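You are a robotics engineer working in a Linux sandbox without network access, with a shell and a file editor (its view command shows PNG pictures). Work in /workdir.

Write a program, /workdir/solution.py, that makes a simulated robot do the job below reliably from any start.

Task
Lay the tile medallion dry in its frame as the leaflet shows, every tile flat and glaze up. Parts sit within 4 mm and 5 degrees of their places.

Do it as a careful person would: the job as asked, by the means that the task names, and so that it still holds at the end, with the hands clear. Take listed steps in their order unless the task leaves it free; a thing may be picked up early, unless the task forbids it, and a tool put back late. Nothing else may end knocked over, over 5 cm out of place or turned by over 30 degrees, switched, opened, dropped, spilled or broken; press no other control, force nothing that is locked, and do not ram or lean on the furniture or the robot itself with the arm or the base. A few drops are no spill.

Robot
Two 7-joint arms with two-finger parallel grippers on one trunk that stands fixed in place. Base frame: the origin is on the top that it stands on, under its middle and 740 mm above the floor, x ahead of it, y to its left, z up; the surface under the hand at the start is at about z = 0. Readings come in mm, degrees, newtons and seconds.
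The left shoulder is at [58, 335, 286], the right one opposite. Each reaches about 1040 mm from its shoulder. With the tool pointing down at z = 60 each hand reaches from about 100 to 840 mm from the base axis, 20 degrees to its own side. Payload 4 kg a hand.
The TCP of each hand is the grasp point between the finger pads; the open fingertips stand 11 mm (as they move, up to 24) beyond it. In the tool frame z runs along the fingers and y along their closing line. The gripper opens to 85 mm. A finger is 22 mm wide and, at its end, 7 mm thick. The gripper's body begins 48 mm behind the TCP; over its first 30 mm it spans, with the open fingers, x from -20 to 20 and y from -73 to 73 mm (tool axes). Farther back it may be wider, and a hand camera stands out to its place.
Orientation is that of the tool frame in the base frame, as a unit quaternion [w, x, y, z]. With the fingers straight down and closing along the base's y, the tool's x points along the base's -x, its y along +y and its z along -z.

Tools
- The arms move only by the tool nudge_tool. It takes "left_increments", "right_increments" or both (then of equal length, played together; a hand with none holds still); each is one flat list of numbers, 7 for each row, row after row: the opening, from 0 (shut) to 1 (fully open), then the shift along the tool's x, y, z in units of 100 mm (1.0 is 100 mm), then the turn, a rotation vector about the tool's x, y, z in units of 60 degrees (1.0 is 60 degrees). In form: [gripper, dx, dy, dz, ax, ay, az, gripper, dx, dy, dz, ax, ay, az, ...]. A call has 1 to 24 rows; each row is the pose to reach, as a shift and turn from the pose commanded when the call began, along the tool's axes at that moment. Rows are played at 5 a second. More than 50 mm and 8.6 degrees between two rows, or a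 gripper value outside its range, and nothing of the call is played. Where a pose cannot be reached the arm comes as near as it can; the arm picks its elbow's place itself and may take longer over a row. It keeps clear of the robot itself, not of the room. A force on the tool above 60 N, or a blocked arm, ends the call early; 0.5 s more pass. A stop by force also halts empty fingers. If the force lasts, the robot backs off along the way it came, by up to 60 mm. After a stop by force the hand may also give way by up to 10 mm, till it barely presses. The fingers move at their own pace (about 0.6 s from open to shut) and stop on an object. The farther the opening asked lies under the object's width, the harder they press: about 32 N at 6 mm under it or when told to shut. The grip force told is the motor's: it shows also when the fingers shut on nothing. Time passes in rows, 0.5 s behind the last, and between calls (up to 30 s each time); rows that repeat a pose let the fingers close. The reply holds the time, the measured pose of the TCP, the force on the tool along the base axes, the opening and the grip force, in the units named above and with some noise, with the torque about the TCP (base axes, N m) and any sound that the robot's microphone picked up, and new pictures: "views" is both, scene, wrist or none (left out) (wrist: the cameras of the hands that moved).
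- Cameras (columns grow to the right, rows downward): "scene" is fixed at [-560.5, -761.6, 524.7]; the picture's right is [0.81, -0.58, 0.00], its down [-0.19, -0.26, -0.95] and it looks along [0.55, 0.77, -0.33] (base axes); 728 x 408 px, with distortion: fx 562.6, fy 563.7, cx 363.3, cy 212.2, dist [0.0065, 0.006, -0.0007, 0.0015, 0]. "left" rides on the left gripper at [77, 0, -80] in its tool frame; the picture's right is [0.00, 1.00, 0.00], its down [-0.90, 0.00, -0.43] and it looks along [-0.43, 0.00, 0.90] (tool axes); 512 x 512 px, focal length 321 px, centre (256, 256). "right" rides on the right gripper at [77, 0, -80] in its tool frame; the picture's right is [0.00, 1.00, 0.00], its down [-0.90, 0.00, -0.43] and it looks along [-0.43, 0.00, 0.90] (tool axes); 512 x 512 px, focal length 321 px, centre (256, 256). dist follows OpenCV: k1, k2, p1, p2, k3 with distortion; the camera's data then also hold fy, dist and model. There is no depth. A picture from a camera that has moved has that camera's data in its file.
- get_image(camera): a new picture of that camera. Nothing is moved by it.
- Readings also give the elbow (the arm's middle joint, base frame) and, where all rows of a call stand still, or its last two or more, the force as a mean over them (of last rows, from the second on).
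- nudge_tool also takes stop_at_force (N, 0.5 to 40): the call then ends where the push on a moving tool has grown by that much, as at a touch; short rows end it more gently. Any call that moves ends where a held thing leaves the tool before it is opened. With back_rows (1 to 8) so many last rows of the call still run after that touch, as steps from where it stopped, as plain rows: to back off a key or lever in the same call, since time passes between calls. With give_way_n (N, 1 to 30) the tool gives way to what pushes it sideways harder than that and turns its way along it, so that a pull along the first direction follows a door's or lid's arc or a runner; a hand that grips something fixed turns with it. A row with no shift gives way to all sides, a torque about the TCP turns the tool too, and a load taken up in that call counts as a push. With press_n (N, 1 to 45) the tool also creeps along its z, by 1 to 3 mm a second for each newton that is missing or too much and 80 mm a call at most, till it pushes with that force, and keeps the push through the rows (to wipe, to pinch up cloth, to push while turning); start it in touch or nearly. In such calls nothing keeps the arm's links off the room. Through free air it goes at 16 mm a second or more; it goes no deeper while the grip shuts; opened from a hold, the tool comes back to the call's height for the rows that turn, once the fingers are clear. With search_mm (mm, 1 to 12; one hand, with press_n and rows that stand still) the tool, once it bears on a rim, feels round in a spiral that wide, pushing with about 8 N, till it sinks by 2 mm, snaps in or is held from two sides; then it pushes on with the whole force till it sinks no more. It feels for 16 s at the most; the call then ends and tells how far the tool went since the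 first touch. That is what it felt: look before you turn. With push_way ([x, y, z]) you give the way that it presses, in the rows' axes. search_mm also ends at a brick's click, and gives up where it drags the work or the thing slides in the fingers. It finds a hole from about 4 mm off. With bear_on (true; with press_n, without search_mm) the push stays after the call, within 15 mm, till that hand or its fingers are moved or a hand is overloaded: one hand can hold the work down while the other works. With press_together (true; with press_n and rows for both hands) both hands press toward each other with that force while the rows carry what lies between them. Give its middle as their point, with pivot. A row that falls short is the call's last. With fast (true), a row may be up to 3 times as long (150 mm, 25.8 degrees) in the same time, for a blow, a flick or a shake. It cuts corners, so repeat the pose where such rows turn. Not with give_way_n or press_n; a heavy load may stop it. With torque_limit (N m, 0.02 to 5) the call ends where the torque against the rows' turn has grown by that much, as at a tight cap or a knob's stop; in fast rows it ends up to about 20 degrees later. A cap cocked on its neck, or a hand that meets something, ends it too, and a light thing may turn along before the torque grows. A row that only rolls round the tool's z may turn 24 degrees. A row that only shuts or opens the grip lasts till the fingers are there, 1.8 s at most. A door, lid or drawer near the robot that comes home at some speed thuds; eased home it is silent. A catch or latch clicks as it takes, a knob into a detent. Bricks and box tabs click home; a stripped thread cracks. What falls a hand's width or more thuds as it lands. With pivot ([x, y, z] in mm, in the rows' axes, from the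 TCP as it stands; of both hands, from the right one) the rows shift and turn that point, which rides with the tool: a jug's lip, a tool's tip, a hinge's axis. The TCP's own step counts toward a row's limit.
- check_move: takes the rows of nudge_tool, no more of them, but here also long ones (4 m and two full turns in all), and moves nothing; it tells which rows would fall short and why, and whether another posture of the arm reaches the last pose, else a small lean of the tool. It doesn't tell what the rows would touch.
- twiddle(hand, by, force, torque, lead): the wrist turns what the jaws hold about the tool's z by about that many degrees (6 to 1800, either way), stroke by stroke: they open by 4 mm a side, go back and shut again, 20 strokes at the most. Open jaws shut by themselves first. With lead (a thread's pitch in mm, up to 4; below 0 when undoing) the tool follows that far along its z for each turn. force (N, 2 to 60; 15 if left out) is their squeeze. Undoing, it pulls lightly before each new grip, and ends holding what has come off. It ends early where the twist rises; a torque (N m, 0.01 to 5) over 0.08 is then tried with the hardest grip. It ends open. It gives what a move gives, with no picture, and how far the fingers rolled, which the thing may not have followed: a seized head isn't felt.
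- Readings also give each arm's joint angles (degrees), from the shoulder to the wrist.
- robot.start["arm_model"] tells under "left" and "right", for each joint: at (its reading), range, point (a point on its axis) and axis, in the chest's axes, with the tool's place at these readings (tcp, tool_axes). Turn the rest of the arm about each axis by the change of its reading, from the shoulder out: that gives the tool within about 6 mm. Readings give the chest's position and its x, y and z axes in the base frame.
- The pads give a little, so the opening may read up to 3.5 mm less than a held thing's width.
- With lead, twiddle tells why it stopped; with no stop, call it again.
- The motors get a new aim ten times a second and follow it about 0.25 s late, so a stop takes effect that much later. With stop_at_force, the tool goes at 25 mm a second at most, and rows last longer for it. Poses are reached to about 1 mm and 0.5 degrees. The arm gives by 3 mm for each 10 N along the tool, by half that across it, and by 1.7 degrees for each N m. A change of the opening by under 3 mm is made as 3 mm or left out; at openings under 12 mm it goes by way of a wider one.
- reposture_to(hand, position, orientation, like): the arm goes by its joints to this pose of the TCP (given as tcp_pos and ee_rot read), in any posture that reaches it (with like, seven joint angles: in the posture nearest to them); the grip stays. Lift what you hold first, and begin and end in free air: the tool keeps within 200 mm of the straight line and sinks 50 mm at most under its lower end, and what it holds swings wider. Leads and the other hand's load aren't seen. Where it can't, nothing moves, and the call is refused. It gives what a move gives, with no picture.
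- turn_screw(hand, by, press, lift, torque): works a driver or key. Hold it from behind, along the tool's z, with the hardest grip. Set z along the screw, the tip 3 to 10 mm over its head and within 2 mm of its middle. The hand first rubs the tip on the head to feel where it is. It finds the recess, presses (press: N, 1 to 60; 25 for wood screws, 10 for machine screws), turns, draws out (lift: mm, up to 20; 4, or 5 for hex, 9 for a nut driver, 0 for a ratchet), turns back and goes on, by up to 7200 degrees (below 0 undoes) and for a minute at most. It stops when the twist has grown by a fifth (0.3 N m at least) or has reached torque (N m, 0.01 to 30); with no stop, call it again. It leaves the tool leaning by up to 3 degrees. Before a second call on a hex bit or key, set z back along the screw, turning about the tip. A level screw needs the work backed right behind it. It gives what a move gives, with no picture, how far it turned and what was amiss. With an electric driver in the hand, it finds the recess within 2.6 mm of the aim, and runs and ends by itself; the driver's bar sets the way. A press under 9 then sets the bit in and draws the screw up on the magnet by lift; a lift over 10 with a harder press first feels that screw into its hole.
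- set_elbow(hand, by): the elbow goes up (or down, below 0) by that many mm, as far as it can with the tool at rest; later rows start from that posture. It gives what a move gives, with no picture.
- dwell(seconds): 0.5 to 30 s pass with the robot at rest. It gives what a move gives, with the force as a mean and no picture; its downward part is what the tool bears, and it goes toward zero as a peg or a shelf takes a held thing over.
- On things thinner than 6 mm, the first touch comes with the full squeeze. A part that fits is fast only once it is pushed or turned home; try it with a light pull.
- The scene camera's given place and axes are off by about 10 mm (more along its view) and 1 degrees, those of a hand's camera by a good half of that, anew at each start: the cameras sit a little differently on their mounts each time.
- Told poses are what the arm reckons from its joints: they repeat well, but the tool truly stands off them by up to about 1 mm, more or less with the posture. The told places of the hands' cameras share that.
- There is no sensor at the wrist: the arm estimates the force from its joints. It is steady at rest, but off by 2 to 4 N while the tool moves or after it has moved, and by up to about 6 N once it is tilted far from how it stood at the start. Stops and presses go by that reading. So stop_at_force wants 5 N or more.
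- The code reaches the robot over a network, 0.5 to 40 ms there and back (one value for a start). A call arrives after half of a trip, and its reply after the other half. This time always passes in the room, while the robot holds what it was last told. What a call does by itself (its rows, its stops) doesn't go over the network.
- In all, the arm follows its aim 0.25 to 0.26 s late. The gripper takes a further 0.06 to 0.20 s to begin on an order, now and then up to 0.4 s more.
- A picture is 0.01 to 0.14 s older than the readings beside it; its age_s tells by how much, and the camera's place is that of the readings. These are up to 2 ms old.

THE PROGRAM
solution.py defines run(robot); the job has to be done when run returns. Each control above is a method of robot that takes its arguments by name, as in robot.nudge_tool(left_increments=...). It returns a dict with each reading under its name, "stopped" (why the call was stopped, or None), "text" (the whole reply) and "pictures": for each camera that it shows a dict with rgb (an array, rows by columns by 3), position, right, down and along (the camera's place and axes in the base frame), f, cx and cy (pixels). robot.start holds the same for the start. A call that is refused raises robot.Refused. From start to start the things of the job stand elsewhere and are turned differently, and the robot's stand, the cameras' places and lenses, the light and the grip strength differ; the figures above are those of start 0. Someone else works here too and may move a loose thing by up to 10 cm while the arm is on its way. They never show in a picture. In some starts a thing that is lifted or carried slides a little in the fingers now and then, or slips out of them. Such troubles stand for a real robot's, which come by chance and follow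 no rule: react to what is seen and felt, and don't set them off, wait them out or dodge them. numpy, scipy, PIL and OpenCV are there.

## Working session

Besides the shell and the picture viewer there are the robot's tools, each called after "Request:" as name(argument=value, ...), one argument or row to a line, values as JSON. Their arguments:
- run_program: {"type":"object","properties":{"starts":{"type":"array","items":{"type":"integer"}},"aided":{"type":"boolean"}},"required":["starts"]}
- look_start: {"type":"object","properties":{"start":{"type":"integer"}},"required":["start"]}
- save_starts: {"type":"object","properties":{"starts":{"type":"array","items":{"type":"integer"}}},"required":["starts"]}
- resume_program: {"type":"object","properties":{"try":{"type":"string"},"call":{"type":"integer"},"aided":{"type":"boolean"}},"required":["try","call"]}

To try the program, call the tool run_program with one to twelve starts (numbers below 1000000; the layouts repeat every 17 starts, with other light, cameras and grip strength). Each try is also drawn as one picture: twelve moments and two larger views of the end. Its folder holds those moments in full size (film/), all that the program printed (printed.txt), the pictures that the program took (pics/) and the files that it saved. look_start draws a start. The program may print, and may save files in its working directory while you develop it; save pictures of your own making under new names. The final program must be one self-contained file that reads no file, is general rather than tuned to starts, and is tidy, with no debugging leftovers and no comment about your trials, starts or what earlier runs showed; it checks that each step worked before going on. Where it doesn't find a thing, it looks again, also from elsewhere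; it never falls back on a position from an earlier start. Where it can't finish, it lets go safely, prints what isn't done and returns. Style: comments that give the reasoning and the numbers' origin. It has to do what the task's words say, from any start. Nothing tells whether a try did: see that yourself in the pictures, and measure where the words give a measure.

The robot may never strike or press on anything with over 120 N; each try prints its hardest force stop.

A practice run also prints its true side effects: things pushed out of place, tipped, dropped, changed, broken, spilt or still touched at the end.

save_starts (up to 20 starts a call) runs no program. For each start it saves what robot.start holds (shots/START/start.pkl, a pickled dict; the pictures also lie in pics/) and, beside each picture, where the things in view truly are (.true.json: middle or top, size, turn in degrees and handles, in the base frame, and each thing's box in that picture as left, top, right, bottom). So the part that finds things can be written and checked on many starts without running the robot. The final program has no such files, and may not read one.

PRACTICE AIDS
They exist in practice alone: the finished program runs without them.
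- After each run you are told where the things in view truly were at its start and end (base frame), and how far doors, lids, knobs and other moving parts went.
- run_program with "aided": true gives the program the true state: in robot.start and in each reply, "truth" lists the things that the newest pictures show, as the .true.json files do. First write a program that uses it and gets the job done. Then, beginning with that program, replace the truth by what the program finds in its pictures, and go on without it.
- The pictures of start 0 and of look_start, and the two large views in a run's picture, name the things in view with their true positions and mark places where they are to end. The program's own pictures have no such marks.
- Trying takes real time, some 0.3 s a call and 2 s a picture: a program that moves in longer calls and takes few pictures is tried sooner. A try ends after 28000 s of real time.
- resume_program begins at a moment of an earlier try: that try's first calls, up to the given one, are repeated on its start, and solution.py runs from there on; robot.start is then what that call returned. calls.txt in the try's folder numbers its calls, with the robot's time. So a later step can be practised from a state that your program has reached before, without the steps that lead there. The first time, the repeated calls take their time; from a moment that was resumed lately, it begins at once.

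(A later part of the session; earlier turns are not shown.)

```bash
cd /workdir && cat src/10_vision.py
```

```text
# ---------------------------------------------------------------------------------------------
# Pictures
# ---------------------------------------------------------------------------------------------

# Pictures are balanced so that the blue table top has this colour; that cancels the cast and the
# brightness of each camera, and all colour limits below are relative to it.
TABLE_RGB = np.array([105.0, 125.0, 147.0], np.float32)

# Per kind, weights on red, green and blue that make it brighter than what it may lie next to.
# Glare adds white, which weights that sum to 0 cancel. Brown needs a second set against wood.
CONTRAST = {
    "green": [(-0.7, 1.2, -0.5)],
    "cream": [(0.2, 1.0, -0.4)],
    "star": [(-0.5, -0.4, 0.9)],
    "pencil": [(1.0, -0.8, -0.2), (-0.2, -0.5, 0.7)],
    "wood": [(1.0, 0.0, -0.4)],
}


class Camera:
    """A hand camera: where it is told to be on the tool, and how far it is off that."""

    def __init__(self, picture, tool):
        self.mount = tool.inverse() * told_pose(picture)
        self.error = np.zeros(6)
        self.calibrated = False
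        self.table_rgb = TABLE_RGB

    def balance(self, views):
        """Take the table's colour as the commonest one on the table just before the robot."""
        x, y = np.meshgrid(np.arange(120, 480, 6.0), np.arange(-360, 360, 6.0))
        points = np.stack([x, y, 0 * x], -1).reshape(-1, 3)
        samples = []
        for view in views:
            uv = view.project(points)
            u, v = uv[view.shows(uv)].round().astype(int).T
            samples.append(cv2.boxFilter(view.raw, cv2.CV_32F, (3, 3))[v, u])
        logs = np.log(np.vstack(samples) + 4.0)
        hue = logs[:, [0, 2]] - logs[:, [1]]
        mode = np.median(hue, axis=0)
        for radius in (0.15, 0.1, 0.06, 0.06):
            near = np.linalg.norm(hue - mode, axis=1) < radius
            mode = hue[near].mean(0)
        self.table_rgb = (np.exp(np.median(logs[near], axis=0)) - 4.0).astype(np.float32)


def told_pose(picture):
    axes = np.array([picture["right"], picture["down"], picture["along"]]).T
    return Pose(picture["position"], Rotation.from_matrix(axes).as_matrix())


class View:
    """One picture of a hand camera."""

    def __init__(self, camera, picture, opening):
        self.camera, self.opening = camera, opening
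        self.raw = np.ascontiguousarray(picture["rgb"], np.uint8)
        self.told = told_pose(picture)
        self.tool = self.told * camera.mount.inverse()
        self.f = float(picture["f"])
        self.centre = np.array([picture["cx"], picture["cy"]]) - 0.5
        self.refresh()

    def refresh(self):
        """Take up the camera's latest calibration, and mask the gripper."""
        self.pose = self.told.varied(self.camera.error)
        self.rgb = self.raw * (TABLE_RGB / self.camera.table_rgb)
        self.open = np.ones(self.raw.shape[:2], np.uint8)
        gap, tip = self.opening / 2, tip_reach(self.opening)
        slack = 1.2 if self.camera.calibrated else 7.0
        self.hide(self.tool(box_corners((-38, 38), (-45, 45), (-70, -52))))
        for side in (-1, 1):
            pad = box_corners((-11 - slack, 11 + slack), (gap - slack, gap + 7 + slack), (tip - 39, tip + slack))
            back = box_corners((-9 - slack, 9 + slack), (gap + 6, gap + 15 + slack), (tip - 39, tip - 5))
            links = np.vstack([box_corners((-20, 20), (gap + 1 - slack, gap + 38), (tip - 38 + slack,)),
                               box_corners((-20, 20), (5, 75), (-55,))])
            for part in (pad, back, links):
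                self.hide(self.tool(part * [1, side, 1]))

    def hide(self, corners, mask=None):
        uv = np.clip(self.project(corners), -3000, 3000).round().astype(np.int32)
        cv2.fillConvexPoly(self.open if mask is None else mask, cv2.convexHull(uv), 0)

    def project(self, points, pose=None):
        pose = pose or self.pose
        q = (np.asarray(points, float) - pose.p) @ pose.R
        return q[..., :2] / np.maximum(q[..., 2:], 1.0) * self.f + self.centre

    def shows(self, uv, mask=None):
        mask = self.open if mask is None else mask
        rows, columns = mask.shape
        u, v = uv[..., 0], uv[..., 1]
        inside = (u > 2) & (v > 2) & (u < columns - 3) & (v < rows - 3)
        return inside & (mask[np.clip(v, 0, rows - 1).astype(int), np.clip(u, 0, columns - 1).astype(int)] > 0)

    def sample(self, image, points):
        """The image at a two-dimensional array of points, and which of them it shows."""
        uv = np.clip(self.project(points), -9, 9999).astype(np.float32)
        return cv2.remap(image, uv, None, cv2.INTER_LINEAR), self.shows(uv)

    def classes(self):
        """For each material, from 0 to 1, how much each pixel looks like it."""
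        logs = np.log((cv2.GaussianBlur(self.rgb, (0, 0), 0.8) + 4.0) / (TABLE_RGB + 4.0))
        red, light, blue = logs[..., 0] - logs[..., 1], logs[..., 1], logs[..., 2] - logs[..., 1]
        # Against the table, (red, blue) is about (-0.3, -0.35) for green, (0.2, -0.3) for
        # cream, (0.45, -0.6) for wood, (0.5, -0.2) for brown and (0.15, -0.16) for grey.
        # Glare draws each of them toward grey, and brown by way of mauve, at (0.2, -0.1).
        wood = ramp(red, 0.25, 0.35) * ramp(blue, -0.33, -0.43)
        brown = np.maximum(ramp(red, 0.14, 0.26) * ramp(red + blue, -0.05, 0.05),
                           ramp(red, 0.12, 0.18) * ramp(red + blue, 0.04, 0.10))
        return {
            "table": ramp(np.hypot(red, blue), 0.16, 0.10) * ramp(light, -1.5, -1.2),
            "wood": wood * ramp(light, -0.9, -0.6),
            "green": ramp(blue, -0.08, -0.16) * ramp(red, 0.08, 0.01),
            "cream": ramp(blue, -0.12, -0.2) * ramp(red, 0.06, 0.12) * (1 - wood) * ramp(light, -0.05, 0.15),
            "pencil": brown * (1 - wood) * ramp(light, 0.3, 0.1),
            "star": ramp(blue, 0.07, 0.16),
            "white": ramp(light, 0.1, 0.35),
        }


class Grid:
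    """A level raster, rows along y and columns along x, on which pictures are laid out."""

    def __init__(self, low, high, cell):
        self.low, self.cell = np.array(low, float), cell
        self.xy = np.stack(np.meshgrid(np.arange(low[0], high[0], cell), np.arange(low[1], high[1], cell)), -1)

    def points(self, z):
        return np.dstack([self.xy, np.full(self.xy.shape[:2], z)])

    def best_pose(self, layers, yaws, score):
        """Where and how turned a pattern of boxes fits best, as (score, x, y, yaw).

        score is given a function mean(layer, length, width, dx, dy), which averages a layer over a
        box of the pattern for all of the pattern's places at once.
        """
        rows, columns = self.xy.shape[:2]
        side = int(math.hypot(rows, columns)) + 2
        best = (-math.inf, 0.0, 0.0, 0.0)
        for yaw in yaws:
            back = np.zeros((2, 3))
            back[:, :2] = turned(yaw)[:2, :2]
            back[:, 2] = np.array([columns, rows]) / 2 - back[:, :2] @ [side / 2, side / 2]
            upright = [cv2.warpAffine(layer.astype(np.float32), back, (side, side),
                                      flags=cv2.INTER_LINEAR | cv2.WARP_INVERSE_MAP) for layer in layers]

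            def mean(layer, length, width, dx=0.0, dy=0.0):
                box = tuple(2 * int(extent / self.cell / 2) + 1 for extent in (length, width))
                means = cv2.blur(upright[layer], box, borderType=cv2.BORDER_CONSTANT)
                return np.roll(means, (-round(dy / self.cell), -round(dx / self.cell)), (0, 1))

            _, top, _, where = cv2.minMaxLoc(score(mean))
            if top > best[0]:
                best = (top, *(self.low + self.cell * (back @ [*where, 1])), yaw)
        return best


def work_area(cell):
    """All of the table that the arms can get at."""
    return Grid((-200, -900), (1200, 900), cell)


def ring_mean(mean, layer, length, width, band):
    """The mean over a band round a box."""
    inner, outer = length * width, (length + 2 * band) * (width + 2 * band)
    return (mean(layer, length + 2 * band, width + 2 * band) * outer
            - mean(layer, length, width) * inner) / (outer - inner)


# ---------------------------------------------------------------------------------------------
# Finding things by their colour and shape, to a few millimetres
# ---------------------------------------------------------------------------------------------

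def find_frame(views):
    """The frame as a square ring of wood, or None. Its turn is known to a quarter only."""
    grid = work_area(4.0)
    wood, seen = 0.0, 0.01
    for view in views:
        layer, shown = view.sample(view.classes()["wood"], grid.points(RIM))
        wood, seen = wood + layer * shown, seen + shown

    def score(mean):
        sides = ([mean(0, 2 * INNER, 20, 0, s * 100) for s in (-1, 1)]
                 + [mean(0, 20, 2 * INNER, s * 100) for s in (-1, 1)])
        return (np.mean(sides, 0) + np.min(sides, 0)) / 2 - mean(0, 150, 150)

    fit, x, y, yaw = grid.best_pose([wood / seen], np.arange(0, 90, 2.0), score)
    return Pose.level(x, y, 0, yaw) if fit > 0.25 else None


def turn_to_top(frame, views):
    """The frame's pose turned so that its y points at the rail with the dark lettering."""
    u, v = np.meshgrid(np.arange(-36, 36, 0.5), np.arange(INNER + 4, OUTER - 4, 0.5))
    strip = np.dstack([u, v, np.full(u.shape, RIM)])
    choices = [frame.spun(turn) for turn in (0, 90, 180, 270)]
    ink = []
    for choice in choices:
        shares = [0.0]
        for view in views:
            red, shown = view.sample(view.rgb[..., 0], choice(strip))
            if shown.all():
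                shares.append(np.mean(red < 0.62 * np.percentile(red, 70)))
        ink.append(np.median(shares[1:] or shares))
    order = np.argsort(ink)
    if ink[order[-1]] < ink[order[-2]] + 0.04:
        return None
    return choices[order[-1]]


class Table:
    """Where pictures show the table bare, and its whole top as the convex hull of that."""

    def __init__(self, views):
        self.grid = work_area(4.0)
        self.bare = np.zeros(self.grid.xy.shape[:2], np.float32)
        for view in views:
            layer, shown = view.sample(view.classes()["table"], self.grid.points(0))
            self.bare = np.maximum(self.bare, layer * shown)
        solid = cv2.morphologyEx((self.bare > 0.5).astype(np.uint8), cv2.MORPH_OPEN, np.ones((7, 7), np.uint8))
        outlines, _ = cv2.findContours(solid, cv2.RETR_EXTERNAL, cv2.CHAIN_APPROX_SIMPLE)
        self.top = np.zeros_like(solid)
        if outlines:
            cv2.fillConvexPoly(self.top, cv2.convexHull(max(outlines, key=cv2.contourArea)), 1)

    def holds(self, points):
        cells = np.round((points[..., :2] - self.grid.low) / self.grid.cell).astype(int)
        inside = np.clip(cells, 0, np.array(self.top.shape[::-1]) - 1)
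        return (self.top[inside[..., 1], inside[..., 0]] > 0) & np.all(cells == inside, -1)


def find_leaflet(table, frame):
    """The middle of the leaflet's lower edge, with x pointing out of its face, or None.

    It is the patch of its size that hides the table while the table shows before and beside it.
    """
    def score(mean):
        before = mean(0, 16, LEAFLET_WIDTH, 12)
        behind = mean(0, 24, LEAFLET_WIDTH - 10, -14) + mean(0, 110, LEAFLET_WIDTH - 10, -60)
        beside = [mean(0, 50, 24, -25, s * (LEAFLET_WIDTH / 2 + 16)) for s in (-1, 1)]
        frame_before = mean(1, 400, 440, 320) > 1e-4
        return ((before + beside[0] + beside[1]) / 3 - behind) * frame_before

    # It stands to be read by one who works at the frame, so the frame's middle lies before it.
    middle = np.linalg.norm(table.grid.xy - frame.p[:2], axis=-1) < 10
    fit, x, y, yaw = table.grid.best_pose([table.bare, middle], np.arange(0, 360, 2.0), score)
    return Pose.level(x, y, 0, yaw) if fit > 0.55 else None


def find_tiles(view, kind, grid, ground, allowed, known):
    """The tiles of a kind that a picture shows, lying at the ground's height in a raster's allowed cells.

    known lists the corners of tiles of that kind that are not wanted; a wanted one may overlap them.
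    """
    found = []
    length, width, height, _ = SIZES[kind]
    points = grid.points(ground + (height if kind != "pencil" else 0.7 * height))
    classes, unknown = view.classes(), np.ones_like(view.open)
    for corners in known:
        view.hide(corners, unknown)
    sampled, shown = view.sample(np.dstack([classes[kind], classes["white"], classes["table"], unknown]), points)
    glaze, white, table, unknown = np.moveaxis(sampled * shown[..., None], -1, 0)
    # Glare can wash out most of a tile's colour, but on the bare table it still stands out.
    glare = (1 - table) * (1 - glaze) * shown * (ground == 0)
    glaze, overlap = glaze * allowed * unknown, glaze * (1 - unknown)
    blobs = cv2.morphologyEx((glaze + overlap > 0.5).astype(np.uint8), cv2.MORPH_CLOSE, np.ones((3, 3), np.uint8))
    _, labels, stats, _ = cv2.connectedComponentsWithStats(blobs)

    def score(mean):
        around = ring_mean(mean, 0, length + 4, width + 6, 8)
        if kind == "star":  # a blue border, and white in the middle
            return np.minimum(ring_mean(mean, 0, 37, 37, 6) / 0.85, 1.6 * mean(1, 22, 22)) - around
        washed = np.maximum(mean(3, length - 2, width - 2) - ring_mean(mean, 3, length + 4, width + 6, 8), 0)
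        own = mean(0, length - 2, width - 2)
        return own + 0.6 * (np.minimum(mean(2, length - 2, width - 2), own) + washed) - around

    shares = np.bincount(labels.ravel(), unknown.ravel()) * grid.cell ** 2 / (length * width)
    for label, ((column, row, columns, rows, _), share) in enumerate(zip(stats, shares)):
        if label == 0 or not 0.25 < share < 6:
            continue
        pad = int((20 + length * max(0.0, 1 - share)) / grid.cell)
        window = np.s_[max(row - pad, 0):row + rows + pad, max(column - pad, 0):column + columns + pad]
        xy = grid.xy[window]
        patch = Grid(xy[0, 0], xy[-1, -1] + grid.cell / 2, grid.cell)
        rest = glaze[window] * cv2.dilate((labels[window] == label).astype(np.uint8), np.ones((3, 3), np.uint8))
        # Tiles of one kind that touch make one blob: take them out of it one by one.
        for _ in range(3):
            layers = [rest, white[window], overlap[window], glare[window]]
            yaw = patch.best_pose(layers, np.arange(0, 90 if kind == "star" else 180, 5.0), score)[3]
            fit, x, y, yaw = patch.best_pose(layers, yaw + np.arange(-3, 3.1, 1.0), score)
            if fit < 0.55:
                break
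            tile = Tile(kind, Pose.level(x, y, 0, yaw), fit)
            covered = tile.distance(patch.points(0)) < 3
            tile.pose = tile.pose.at_height(np.mean(ground[window][covered]))
            rest = rest * ~covered
            if view.shows(view.project(tile.corners())).mean() < 0.9:
                tile.score -= 0.3
            found.append(tile)
            if rest.sum() * grid.cell ** 2 < 0.5 * length * width:
                break
    return found


# ---------------------------------------------------------------------------------------------
# Measuring things by their edges, to a few tenths of a millimetre
# ---------------------------------------------------------------------------------------------

# Points on a thing's edges in its own axes, the level way out of it there, and the edge's number.
Outline = namedtuple("Outline", "points outward side")
Fit = namedtuple("Fit", "pose support seen misfit marks")


def join_edges(edges):
    """An outline from (outward direction, distance from the middle, height, half length) each."""
    points, outward, side = [], [], []
    for number, (normal, distance, z, half) in enumerate(edges):
        normal = np.array(normal, float)
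        along = np.linspace(-half, half, max(7, int(half / 1.5)))
        points.append(normal * distance + UP * z + np.outer(along, np.cross(UP, normal)))
        outward.append(np.tile(normal, (len(along), 1)))
        side.append(np.full(len(along), number))
    return Outline(np.vstack(points), np.vstack(outward), np.concatenate(side))


SIDES = ((1, 0, 0), (0, 1, 0), (-1, 0, 0), (0, -1, 0))
FRAME_OUTLINE = join_edges([(side, OUTER, RIM, OUTER - 4) for side in SIDES]
                           + [(-np.array(side), -INNER, RIM, INNER - 4) for side in SIDES])


def tile_outline(tile, view, feet):
    """A tile's rounded top edges where the view grazes them; with feet, a side in view counts too."""
    length, width, height, radius = tile.size
    eye = tile.pose.inverse()(view.pose.p)
    edges = []
    for side in SIDES:
        distance, half = (length / 2, width / 2) if side[0] else (width / 2, length / 2)
        graze = math.atan2(distance - eye @ side, eye[2] - height)
        if graze < 0:
            edges.append((side, distance, 0.0 if feet else height - radius, half - radius - 1))
        else:
            edges.append((side, distance - radius * (1 - math.cos(graze)),
                          height - radius * (1 - math.sin(graze)), half - radius - 1))
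    return join_edges(edges)


def trace_edges(view, kind, mask, pose, outline, reach):
    """Look across each outline point, up to reach pixels off, for the steepest fall in contrast."""
    uv = view.project(pose(outline.points))
    along = view.project(pose(outline.points + np.cross(UP, outline.outward))) - uv
    along /= np.linalg.norm(along, axis=1, keepdims=True) + 1e-9
    normal = along[:, ::-1] * [1, -1]
    normal *= np.sign(np.sum((view.project(pose(outline.points + outline.outward)) - uv) * normal, 1))[:, None]
    offsets = np.arange(-reach - 3, reach + 3.01, 0.25)
    across = uv[:, None] + normal[:, None] * offsets[:, None]
    profile = np.mean([cv2.remap(view.rgb, np.clip(across + along[:, None] * step, -9, 9999).astype(np.float32), None,
                                 cv2.INTER_LINEAR, borderMode=cv2.BORDER_REPLICATE) for step in (-2, -1, 0, 1, 2)], 0)
    fall = np.max(-4 * gaussian_filter1d(profile @ np.array(CONTRAST[kind]).T, 2.5, axis=1, order=1), axis=2)
    peaks = (fall >= np.roll(fall, 1, 1)) & (fall > np.roll(fall, -1, 1)) & (np.abs(offsets) <= reach)
    best = np.argmax(fall * peaks * np.exp(-0.5 * (offsets / reach) ** 2), axis=1).clip(1, len(offsets) - 2)
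    rows = np.arange(len(uv))
    before, peak, after = fall[rows, best - 1], fall[rows, best], fall[rows, best + 1]
    offset = offsets[best] + 0.125 * np.clip((after - before) / (2 * peak - before - after + 1e-6), -1, 1)
    spots = uv + normal * offset[:, None]
    shown = view.shows(uv + 2 * normal, mask) & view.shows(uv - 2 * normal, mask)
    # The grain alone makes falls of up to about 1.5 grey levels a pixel.
    return spots, normal, shown, shown & view.shows(spots, mask) & peaks[rows, best] & (peak > 2.0)


def fit_outline(view, kind, pose, outline, spread, reach, hidden=()):
    """Move an outline from pose onto the picture's edges.

    spread is how far the pose may be off along and about each of its axes, and reach how far its
    edges may be, in mm. hidden lists the corners of things in the way. The result tells, edge by
    edge, how many points are in view and what share of these lies on an edge of the picture.
    """
    mask = view.open.copy()
    for corners in hidden:
        view.hide(corners, mask)
    scale = view.f / np.linalg.norm(pose.p - view.pose.p)
    # Rounded edges blur by 0.6 mm, and a pencil tile's flanks mirror their surroundings for twice that.
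    blur = max(1.2, scale * (1.3 if kind == "pencil" else 0.65))
    # An edge's points share their errors, so each edge counts as one point good to a third of that.
    weight = 3 / blur / np.sqrt(np.bincount(outline.side))[outline.side]
    spread, x = np.array(spread, float), np.zeros(6)
    for reach in np.maximum(reach * scale / np.array([1, 2, 4, 8]), 1.5 + blur):
        spots, normal, shown, good = trace_edges(view, kind, mask, pose.varied(x), outline, reach)

        def misses(x):
            return np.sum((view.project(pose.varied(x)(outline.points)) - spots) * normal, 1)

        for width in np.maximum(reach / np.array([1.5, 3, 4]), blur):
            miss = misses(x)
            slope = np.stack([(misses(x + step) - miss) / 0.01 for step in np.eye(6) * 0.01], 1)
            trust = good * weight ** 2 / (1 + (miss / width) ** 2) ** 2
            x -= np.linalg.solve(slope.T * trust @ slope + np.diag(spread ** -2),
                                 slope.T * trust @ miss + x / spread ** 2)
    on_edge = good & (np.abs(misses(x)) < blur)
    seen = np.bincount(outline.side, shown)
    support = np.bincount(outline.side, on_edge) / np.maximum(seen, 1)
    off = np.where(good, np.minimum(np.abs(misses(x)), 1.5 * blur), 1.5 * blur)
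    misfit = np.sum(shown * (weight * off) ** 2) + np.sum((x / spread) ** 2)
    return Fit(pose.varied(x), support, seen, misfit, (outline.points[on_edge], spots[on_edge], normal[on_edge]))


def fit_tile(view, tile, spread, reach, hidden=()):
    """A side that faces the camera may look like the glaze or lie in shadow, so try it both ways."""
    fits = [fit_outline(view, tile.kind, tile.pose, tile_outline(tile, view, feet), spread, reach, hidden)
            for feet in (True, False)]
    return min(fits, key=lambda fit: fit.misfit)


def clay_tint(view, tile, ys):
    """How yellow the yellowest of some lines along a pencil tile's upper face is.

    Green less blue, which glare leaves alone, is up to 5 for the glaze and from 13 for bare clay.
    """
    x, y = np.meshgrid(np.arange(-78, 78, 2.0), ys)
    rgb, shown = view.sample(view.rgb, tile.pose(np.dstack([x, y, np.full(x.shape, tile.size.height - 1.5)])))
    tints = np.max((rgb[..., 1] - rgb[..., 2]) * shown, 0)[shown[len(ys) // 2]]
    return np.median(tints) if len(tints) else 0.0


def shows_underside(view, tile):
    return tile.kind == "pencil" and clay_tint(view, tile, [0.0]) > 9


def shows_glaze(view, tile):
    """Whether a pencil tile's brown shows along its top, up to the last 7 mm of the end that it points with."""
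    x, y = np.meshgrid(np.arange(-81.0, 82.0), (-2.0, 0.0, 2.0))
    line = tile.pose(np.dstack([x, y, np.full(x.shape, tile.size.height - 1.0)]))
    brown, shown = view.sample(view.classes()["pencil"], line)
    brown, shown = brown.max(0), shown.all(0)
    end = brown[shown & (x[0] > 74)]
    return (shown.mean() > 0.5 and brown[shown].mean() > 0.5 and end.sum() >= len(end) / 2
            and not shows_underside(view, tile))


def glaze_side(view, tile):
    """1 or -1: along which way of its y a toppled pencil tile has its top. Its foot's 2 mm are bare."""
    foot = np.arange(7.0, 11.0, 0.5)
    return 1 if clay_tint(view, tile, -foot) > clay_tint(view, tile, foot) else -1


def mean_support(fit):
    return np.sum(fit.support * (fit.seen >= 4)) / max(np.sum(fit.seen >= 4), 1)


def quality(fit):
    """The mean support of the edges in view; 0 unless they pin the thing down both ways."""
    support = fit.support * (fit.seen >= 4)
    return mean_support(fit) if min(support[0::2].max(), support[1::2].max()) >= 0.5 else 0.0


def calibrate(views, frame):
    """Find each camera's error on its mount from pictures of the frame with the hand turned.

    Returns the frame's pose, or None if the pictures are too few or do not agree.
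    """
    marks = []
    for view in views:
        fit = fit_outline(view, "wood", frame, FRAME_OUTLINE, (15, 15, 15, 2, 2, 3), 22)
        fit = fit_outline(view, "wood", fit.pose, FRAME_OUTLINE, (8, 8, 8, 2, 2, 2), 7)
        if quality(fit) > 0.6 and np.sum(fit.support * fit.seen > 15) >= 5:
            marks.append((view, *fit.marks))
    used = [view.camera for view, *_ in marks]
    cameras = list(dict.fromkeys(view.camera for view in views))
    if any(used.count(camera) < 3 for camera in cameras):
        return None

    def unpack(x):
        return frame.varied([x[0], x[1], 0, 0, 0, x[2]]), dict(zip(cameras, x[3:].reshape(-1, 6)))

    def misses(x):
        pose, errors = unpack(x)
        each = [np.sum((view.project(pose(points), view.told.varied(errors[view.camera])) - spots) * normal, 1)
                for view, points, spots, normal in marks]
        # A mount is good to about 6 mm and 0.6 degrees; that settles what the pictures leave open.
        return np.concatenate(each + [2 * error / [6, 6, 10, 0.6, 0.6, 0.6] for error in errors.values()])

    result = least_squares(misses, np.concatenate([np.zeros(3)] + [camera.error for camera in cameras]), loss="soft_l1")
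    if np.median(np.abs(result.fun)) > 1.5:
        return None
    frame, errors = unpack(result.x)
    for camera in cameras:
        camera.error, camera.calibrated = errors[camera], True
    return frame
```

```bash
cd /workdir && cat src/20_arm.py
```

```text
# ---------------------------------------------------------------------------------------------
# The arms
# ---------------------------------------------------------------------------------------------

FULL_OPENING = 85.0  # from the gripper's data, like the fingers' sizes
# The force reading wanders by up to 4 N in motion; a touch has to stand out from that.
TOUCH_FORCE = 6.0
# This much also levels a tile that hangs askew in the fingers.
SEATING_FORCE = 12.0
# Nothing low stands higher than a laid pencil tile, at 32 mm.
PASSING_HEIGHT = 40.0

# Balls that cover a hand behind its fingers, as x, y, z and radius in the tool's axes: knuckles,
# palm, camera with its bracket, and the wrist up to its joint.
HAND_BALLS = np.array([
    (0, 48, -50, 22), (0, -48, -50, 22), (0, 0, -85, 42), (0, 0, -130, 42), (80, 0, -92, 30), (50, 0, -115, 25),
    (50, 0, -165, 35), (0, 0, -180, 42), (0, 0, -240, 45), (0, 0, -305, 52)], float)
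# The fingers' corners, open and shut.
FINGER_CORNERS = np.vstack([box_corners((-11, 11), (-50, 50), (11, -15)), box_corners((-11, 11), (0,), (24,))])
LINK_RADIUS = 48.0
# The mast between the arms: a foot of 100 mm across with a plate on it, and a pole that leans back.
MAST_BALLS = np.array([(0, 0, 20, 52), (0, 0, 65, 52), (-10, 0, 130, 30), (-25, 0, 200, 30),
                       (-45, 0, 290, 30), (-65, 0, 380, 30), (-85, 0, 470, 30)], float)


class Body:
    """The robot with its latest readings, and what its arms have to keep clear of."""

    def __init__(self, robot):
        self.robot = robot
        self.reading = dict(robot.start)
        self.leaflet = None
        self.table = None
        self.arms = {hand: Arm(self, hand) for hand in ("left", "right")}

    def call(self, control, **arguments):
        try:
            reply = getattr(self.robot, control)(**arguments)
        except self.robot.Refused as refusal:
            raise Refusal(f"{control} was refused: {refusal}")
        self.reading.update(reply)
        return reply

    def other(self, arm):
        return self.arms["left" if arm.hand == "right" else "right"]

    def clearance(self, points, own=None):
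        """How far points are from the mast, the leaflet and the arms' pedestals.

        Each arm but own is taken to be at rest, with its upper arm standing over its pedestal.
        """
        gaps = [np.min(np.linalg.norm(points[..., None, :] - MAST_BALLS[:, :3], axis=-1) - MAST_BALLS[:, 3], -1)]
        for arm in self.arms.values():
            off = points - arm.shoulder
            over = np.maximum(off[..., 2] - (0 if arm is own else arm.upper), 0)
            gaps.append(np.hypot(np.linalg.norm(off[..., :2], axis=-1), over) - LINK_RADIUS)
        if self.leaflet is not None:
            x, y, z = np.moveaxis(self.leaflet.inverse()(points), -1, 0)
            lean = math.radians(LEAFLET_LEAN)
            before = np.maximum(x * math.cos(lean) + z * math.sin(lean), z - LEAFLET_HEIGHT)
            before = np.maximum(before, -LEAFLET_DEPTH - x)
            beside = np.abs(y) - LEAFLET_WIDTH / 2
            # 8 mm are taken off for the error of its measured place.
            gaps.append(np.hypot(np.maximum(before, 0), np.maximum(beside, 0)) - 8)
        return np.min(gaps, 0)


class Arm:
    """One arm: what it can reach with its elbow up, and how it gets there."""

    def __init__(self, body, hand):
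        self.body, self.hand = body, hand
        start = body.robot.start
        model = start["arm_model"][hand]
        chest = Pose(start["chest position"], np.array(start["chest axes"]).T)
        joints = chest(model["point"])
        self.shoulder = np.array([joints[0, 0], joints[0, 1], joints[1, 2]])
        self.upper = np.linalg.norm(joints[3] - joints[1])
        self.fore = np.linalg.norm(joints[5] - joints[3])
        self.wrist_to_tcp = np.linalg.norm(chest(model["tcp"]) - joints[5])
        self.sense = np.sign(model["axis"][0][2])  # joints 1, 3, 5 and 7 count mirrored on the two arms
        self.outward = np.sign(self.shoulder[1])
        self.aim = self.pose  # the commanded pose, from which rows are counted
        self.asked_opening = self.opening
        self.load = None  # the tile in the fingers, with its pose in the tool's axes
        self.shunned = []  # tool poses at which something went wrong
        self.camera = Camera(start["pictures"][hand], self.pose)

    @property
    def pose(self):
        w, x, y, z = self.body.reading[self.hand + "_ee_rot"]
        return Pose(self.body.reading[self.hand + "_tcp_pos"], Rotation.from_quat([x, y, z, w]).as_matrix())

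    @property
    def opening(self):
        return self.body.reading[self.hand + "_opening"]

    def look(self):
        reply = self.body.call("get_image", camera=self.hand)
        return View(self.camera, reply["pictures"][self.hand], self.opening)

    # ----- what can be reached

    def heading(self, p):
        return math.degrees(math.atan2(p[1] - self.shoulder[1], p[0] - self.shoulder[0]))

    def awkwardness(self, p):
        """How far a point is from the middle of the arm's reach."""
        return abs(np.linalg.norm((p - self.shoulder)[:2]) - 480)

    def posture(self, poses):
        """Joint angles, elbows, wrists and reaches for tool poses, with the elbow straight up."""
        P, R = np.array([pose.p for pose in poses]), np.array([pose.R for pose in poses])
        along = R[:, :, 2]
        wrist = P - self.wrist_to_tcp * along
        span = wrist - self.shoulder
        reach, out = np.linalg.norm(span, axis=1), np.hypot(span[:, 0], span[:, 1])
        radial = span * [1, 1, 0] / out[:, None]
        bend = np.arccos(np.clip((reach ** 2 - self.upper ** 2 - self.fore ** 2) / (2 * self.upper * self.fore), -1, 1))
        lean = np.arctan2(out, span[:, 2]) - np.arctan2(self.fore * np.sin(bend), self.upper + self.fore * np.cos(bend))
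        elbow = self.shoulder + self.upper * (radial * np.sin(lean)[:, None] + UP * np.cos(lean)[:, None])
        forearm = radial * np.sin(lean + bend)[:, None] + UP * np.cos(lean + bend)[:, None]
        hinge = np.cross(forearm, along)

        def about(axis, a, b):
            return np.arctan2(np.sum(np.cross(a, b) * axis, 1), np.sum(a * b, 1))

        angles = np.degrees(np.stack([
            self.sense * np.arctan2(span[:, 1], span[:, 0]), lean, 0 * lean, bend,
            -self.sense * about(forearm, np.cross(UP, radial), hinge),
            np.arccos(np.clip(np.sum(forearm * along, 1), -1, 1)),
            -self.sense * about(along, -hinge, R[:, :, 1])], 1))
        return angles, elbow, wrist, reach

    def gaps(self, poses, load=None):
        """For each tool pose, how near hand, forearm or load come to anything tall."""
        _, elbow, wrist, _ = self.posture(poses)
        hand = place_all(poses, HAND_BALLS[:, :3])
        forearm = wrist[:, None] + (elbow - wrist)[:, None] * np.linspace(0.2, 0.8, 4)[:, None]
        small = FINGER_CORNERS if load is None else np.vstack([FINGER_CORNERS, load.corners(), load.pose.p])
        return np.min([np.min(self.body.clearance(hand, self) - HAND_BALLS[:, 3], 1),
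                       np.min(self.body.clearance(forearm, self), 1) - LINK_RADIUS,
                       np.min(self.body.clearance(place_all(poses, small), self), 1)], 0)

    def strain(self, poses, passing=False, load=None):
        """For each tool pose 0 if it is easy, more near a limit, and infinity if it cannot be had.

        Poses that are only passed through may come a little nearer to the limits.
        """
        angles, _, wrist, reach = self.posture(poses)
        hand = place_all(poses, HAND_BALLS[:, :3])
        gap = np.minimum(self.gaps(poses, load), np.min(hand[..., 2] - HAND_BALLS[:, 3], 1) - RIM)
        # Joint 4 ends at a reach of 243 mm and the arm is straight at 735 mm. Near its limits, and
        # from about 140 degrees of joint 7 on, the arm swings its elbow aside by itself.
        give = 1.0 if passing else 0.0
        roll = np.abs(angles[:, 6])
        possible = ((reach > 264 - 6 * give) & (reach < 722 + 5 * give) & (gap > 6 - 5 * give)
                    & (roll < 160 + 8 * give) & (np.abs(angles[:, 0]) < 160) & (np.abs(angles[:, 4]) < 160)
                    & (angles[:, 5] > 20 - 8 * give) & (angles[:, 5] < 110 + 4 * give)
                    & (np.linalg.norm((wrist - self.shoulder)[:, :2], axis=1) > 100))
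        strain = (ramp(reach, 310, 264) ** 2 + ramp(reach, 680, 722) ** 2 + 2 * ramp(roll, 105, 160) ** 2
                  + 2 * ramp(gap, 35, 6) ** 2 + ramp(angles[:, 5], 35, 20))
        if self.body.table is not None:  # beyond the table's edge there may be a wall
            strain += 2 * np.any(~self.body.table.holds(hand) & (hand[..., 0] > self.shoulder[0]), 1)
        for pose in self.shunned:
            strain += 3 * (np.linalg.norm(hand - pose(HAND_BALLS[:, :3]), axis=-1).mean(1) < 28)
        return np.where(possible, strain, math.inf)

    def route(self, start, goal, load=None):
        """Tool poses from start to goal, round the shoulder and as low as can be, or None."""
        ends = np.array([[self.heading(pose.p), np.linalg.norm((pose.p - self.shoulder)[:2]), pose.p[2],
                          *pose.tool_angles] for pose in (start, goal)])
        # Of the ways round that lead to the goal's yaw, only one keeps joint 7 within its range.
        roll = -self.sense * np.diff(self.posture([start, goal])[0][:, 6])[0]
        sweep = ends[1, 0] - ends[0, 0] - roll
        ends[1, 3] = ends[0, 3] + sweep + wrap(ends[1, 3] - ends[0, 3] - sweep)
        detours = itertools.product((0, 40, 90, 170, 300), (0, 50, -50, 110, -110, 180, -220))
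        best, least = None, math.inf
        for cost, rise, bulge in sorted((4 * rise + abs(bulge), rise, bulge) for rise, bulge in detours):
            if cost >= least:
                break
            s = np.linspace(0, 1, 121)[:, None]
            track = ends[0] + s * (ends[1] - ends[0])
            track[:, 1:3] += np.minimum(1, 1.4 * np.sin(np.pi * s)) * [bulge, rise]
            heading = np.radians(track[:, 0])
            P = np.c_[self.shoulder[:2] + track[:, 1:2] * np.c_[np.cos(heading), np.sin(heading)], track[:, 2]]
            R = Rotation.from_euler("ZYX", track[:, 3:], degrees=True).as_matrix() @ FINGERS_DOWN
            poses = [Pose(*pair) for pair in zip(P, R)]
            if (np.isfinite(self.strain(poses[3:], True, load)).all()
                    and np.abs(np.diff(self.posture(poses)[0], axis=0)).max() < 20):
                cost += self.hazard(poses, load)
                if cost < least:
                    best, least = poses, cost
        return best

    def hazard(self, track, load):
        """What it costs, in mm of detour, to pass near something or to carry a tile near the table's edge."""
        P, gaps = np.array([pose.p for pose in track]), self.gaps(track, load)
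        # An arm in motion lags and cuts corners, so away from its ends a track should keep 40 mm clear.
        wanted = np.min([gaps[end] + np.linalg.norm(P - P[end], axis=1) / 4 for end in (0, -1)], 0).clip(max=40)
        hazard = 30 * np.max(wanted - gaps)
        if load is not None:
            hazard += 300 * ~self.body.table.holds(P[:, None] + box_corners((-40, 40), (-40, 40), (0,))).all()
        return hazard

    def viewpoint(self, point, distance, yaw, pitch=0.0, aside=0.0):
        """A tool pose, as like the wished one as may be, whose camera sees a point over the fingers."""
        poses, costs = [], []
        for turn, lean, farther in itertools.product((0, 25, -25, 50, -50, 90, -90, 135, -135),
                                                     (0, 15, -15, 30, -30, 45), (1.0, 1.25, 1.6)):
            tool = Pose.tool([0, 0, 0], yaw + turn, pitch + lean)
            camera = tool * self.camera.mount
            poses.append(tool.shifted(point - camera.p - distance * farther * camera.R @ [aside, -0.2, 1]))
            costs.append(abs(turn) / 50 + abs(lean) / 30 + 2 * (farther - 1) if poses[-1].p[2] > 80 else math.inf)
        costs = costs + self.strain(poses)
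        return next(filter(self.can_visit, [poses[i] for i in np.argsort(costs)[:9] if np.isfinite(costs[i])]), None)

    # ----- moving

    def rows(self, poses, opening):
        rows, turn = [], np.zeros(3)
        for pose in poses:
            step = self.aim.inverse() * pose
            # Beyond half a turn, the rotation vector has to go on growing instead of flipping over.
            short = Rotation.from_matrix(step.R).as_rotvec(degrees=True)
            long = short * (1 - 360 / max(np.linalg.norm(short), 1e-6))
            turn = long if np.linalg.norm(long - turn) < np.linalg.norm(short - turn) else short
            rows += [min(opening / FULL_OPENING, 1.0), *step.p / 100, *turn / 60]
        return {self.hand + "_increments": [float(value) for value in rows]}

    def follow(self, track, stride=30.0, **options):
        """Move through the poses of track in rows of about stride mm. Returns why it stopped, or None."""
        track = [self.aim] + list(track)
        lengths = [max(np.linalg.norm(b.p - a.p) / stride, angle_between(a, b) / 6.5, 1e-6)
                   for a, b in zip(track, track[1:])]
        marks = np.r_[0, np.cumsum(lengths)]
        poses = []
        for mark in np.linspace(0, marks[-1], math.ceil(marks[-1]) + 1)[1:]:
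            i = min(np.searchsorted(marks, mark) - 1, len(lengths) - 1)
            poses.append(track[i].toward(track[i + 1], (mark - marks[i]) / lengths[i]))
        # The last pose is repeated so that the arm has settled when it is read. Calls are kept to
        # 20 rows, which is well short of half a turn.
        poses.append(poses[-1])
        for first in range(0, len(poses), 20):
            part = poses[first:first + 20]
            # The axes along which rows count are known to half a degree, which is 1 mm in 100.
            allowed = 8 + np.linalg.norm(part[-1].p - track[0].p) / 100
            reply = self.body.call("nudge_tool", **self.rows(part, self.asked_opening), **options)
            self.aim, now = part[-1], self.pose
            if reply["stopped"]:
                nearest = min(part, key=lambda pose: np.linalg.norm(pose.p - now.p) + 3 * angle_between(pose, now))
                self.aim = Pose(now.p, nearest.R if angle_between(nearest, now) < 1 else now.R)
                return reply["stopped"]
            missed = np.linalg.norm(now.p - self.aim.p), angle_between(now, self.aim)
            if "stop_at_force" not in options and (missed[0] > allowed or missed[1] > 4):
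                self.aim = now
                raise Trouble(f"the {self.hand} arm fell {missed[0]:.0f} mm and {missed[1]:.0f} degrees short")
        return None

    def move(self, *track, stride=30.0):
        """Move through free air, where any stop is trouble."""
        stopped = self.follow(track, stride)
        now = self.pose
        if not stopped and (np.linalg.norm(now.p - self.aim.p) > 1.8 or angle_between(now, self.aim) > 1.0):
            self.aim = now  # the reckoned aim has drifted from the robot's own
            stopped = self.follow(track[-1:], stride)
        self.raise_if(stopped)

    def raise_if(self, stopped):
        if stopped:
            raise (Trouble if "left the tool" in stopped else Bump)(f"the {self.hand} arm was stopped ({stopped})")

    def trim(self, goal):
        """Make a small move as exactly as can be. The joints stick till their aim is about 1 mm off."""
        for _ in range(3):
            self.raise_if(self.follow([goal], 5.0))
            if np.linalg.norm(self.pose.p - goal.p) < 0.7 and angle_between(self.pose, goal) < 0.45:
                return
            self.aim = self.aim.toward(self.pose, 0.5)

    def rise(self, by):
        if by > 0:
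            self.move(self.aim.shifted(UP * by), stride=12.0)

    def clear_up(self, height=PASSING_HEIGHT):
        """Rise till the fingers and their load can pass over everything on the table."""
        lowest = tip_height(self.aim, self.opening)
        if self.load is not None:
            lowest = min(lowest, self.aim(self.load.corners())[:, 2].min())
        self.rise(height - lowest)

    def feel(self, goal, force=TOUCH_FORCE):
        """Move straight toward goal until something is touched; tells whether it was.

        The arm gives by 0.3 mm a newton, so goal has to lie that far beyond what is to be touched.
        Stretched out it gives twice as much, and then it is only held back without being stopped.
        A touch that comes early is tried once more, since the force reading may have misled.
        """
        for _ in range(2):
            stopped = self.follow([goal], 4.0, stop_at_force=force)
            short = np.linalg.norm(self.pose.p - goal.p)
            if not stopped or not self.holds_load() or short < 3.7 + 0.3 * force:
                break
        return bool(stopped) or short > 3.5

    def holds_load(self):
        """False if there should be a tile in the fingers, but they are not as far apart as it is wide."""
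        return self.load is None or self.opening > SIZES[self.load.kind].width - 4

    def check_load(self):
        if not self.holds_load():
            raise Trouble(f"the {self.load.kind} tile has slipped out")

    def set_fingers(self, opening):
        """Open or shut, with a second of rest: 0.6 s for the way and up to 0.6 s of delay."""
        self.asked_opening = max(opening, 0.0)
        if self.body.call("nudge_tool", **self.rows([self.aim] * 5, self.asked_opening))["stopped"]:
            self.aim = self.pose

    def falls_short(self, track):
        """Whether the robot's own check, which knows its body best, objects to a track."""
        return "would fall short" in self.body.call("check_move", **self.rows(track, self.asked_opening))["text"]

    def can_visit(self, goal, *onward):
        """Whether the empty hand can travel to goal and go on through more poses. The arms make ready for it."""
        self.body.other(self).park()
        track = self.set_out(goal)
        return track is not None and not self.falls_short(track[::15] + list(onward))

    def swing(self, goal):
        """Go to a pose by the joints, ending with the elbow up. The hand may stray on the way."""
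        x, y, z, w = Rotation.from_matrix(goal.R).as_quat()
        reply = self.body.call("reposture_to", hand=self.hand, position=[float(c) for c in goal.p],
                               orientation=[float(c) for c in (w, x, y, z)],
                               like=[float(angle) for angle in self.posture([goal])[0][0]])
        self.aim = self.pose if reply["stopped"] else goal
        self.raise_if(reply["stopped"])

    def overlook(self, heading, radius, pitch):
        """A pose well above the leaflet, with the camera outward; heading counts to the arm's own side."""
        heading *= self.outward
        return Pose.tool(self.shoulder * [1, 1, 0] + turned(heading) @ [radius, 0, 420.0], heading + 180, pitch)

    @property
    def rest(self):
        return self.overlook(40, 300, 0)

    def astray(self):
        """Whether the arm has left the posture that is planned for: its elbow aside, or its wrist bent backward."""
        off = self.posture([self.pose])[1][0] - self.body.reading[self.hand + "_elbow"]
        return np.linalg.norm(off) > 90 or self.body.reading[self.hand + "_joint angles"][5] < 0

    def park(self):
        if np.linalg.norm(self.aim.p - self.rest.p) < 5 and not self.astray():
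            return
        self.clear_up()
        track = None if self.astray() else self.route(self.aim, self.rest, self.load)
        if track:
            self.move(*track, stride=40.0)
            return
        # Back out along the fingers and go up, out of the way of all that a swing might meet.
        start = self.aim.varied([0, 0, -40, 0, 0, 0]) if self.aim.p[2] < 150 else self.aim
        inward = (self.shoulder - start.p) * [1, 1, 0]
        inward *= max(0.0, 1 - 520 / np.linalg.norm(inward))
        self.move(start, start.shifted(inward).at_height(max(start.p[2], 400.0)))
        # Out of an odd posture the robot does not find a way every time, nor to every pose.
        for heading, radius in 3 * ((40, 300), (0, 450), (20, 560), (-20, 380)):
            try:
                self.swing(self.overlook(heading, radius, 0))
                break
            except Refusal:
                continue
        if np.linalg.norm(self.aim.p - self.rest.p) > 5 or self.astray():
            self.swing(self.rest)

    def set_out(self, goal):
        """Get to where a route to goal begins, and return that route or None."""
        self.clear_up()
        if self.load is None and self.astray():
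            self.park()
        track = self.route(self.aim, goal, self.load)
        if track is None and self.load is None:
            self.park()
            track = self.route(self.aim, goal)
        return track

    def travel(self, goal, alone=True):
        """Go to a pose in free air; if alone, the other arm is put out of the way first."""
        if alone:
            self.body.other(self).park()
        try:
            track = self.set_out(goal)
            if track is None:
                raise Trouble(f"the {self.hand} arm has no way to {goal.p.round()}")
            self.move(*track, stride=40.0 if self.load is None else 25.0)
        except Trouble:
            self.shunned.append(goal)
            raise
        if self.astray():
            self.body.call("set_elbow", hand=self.hand, by=300.0)
```

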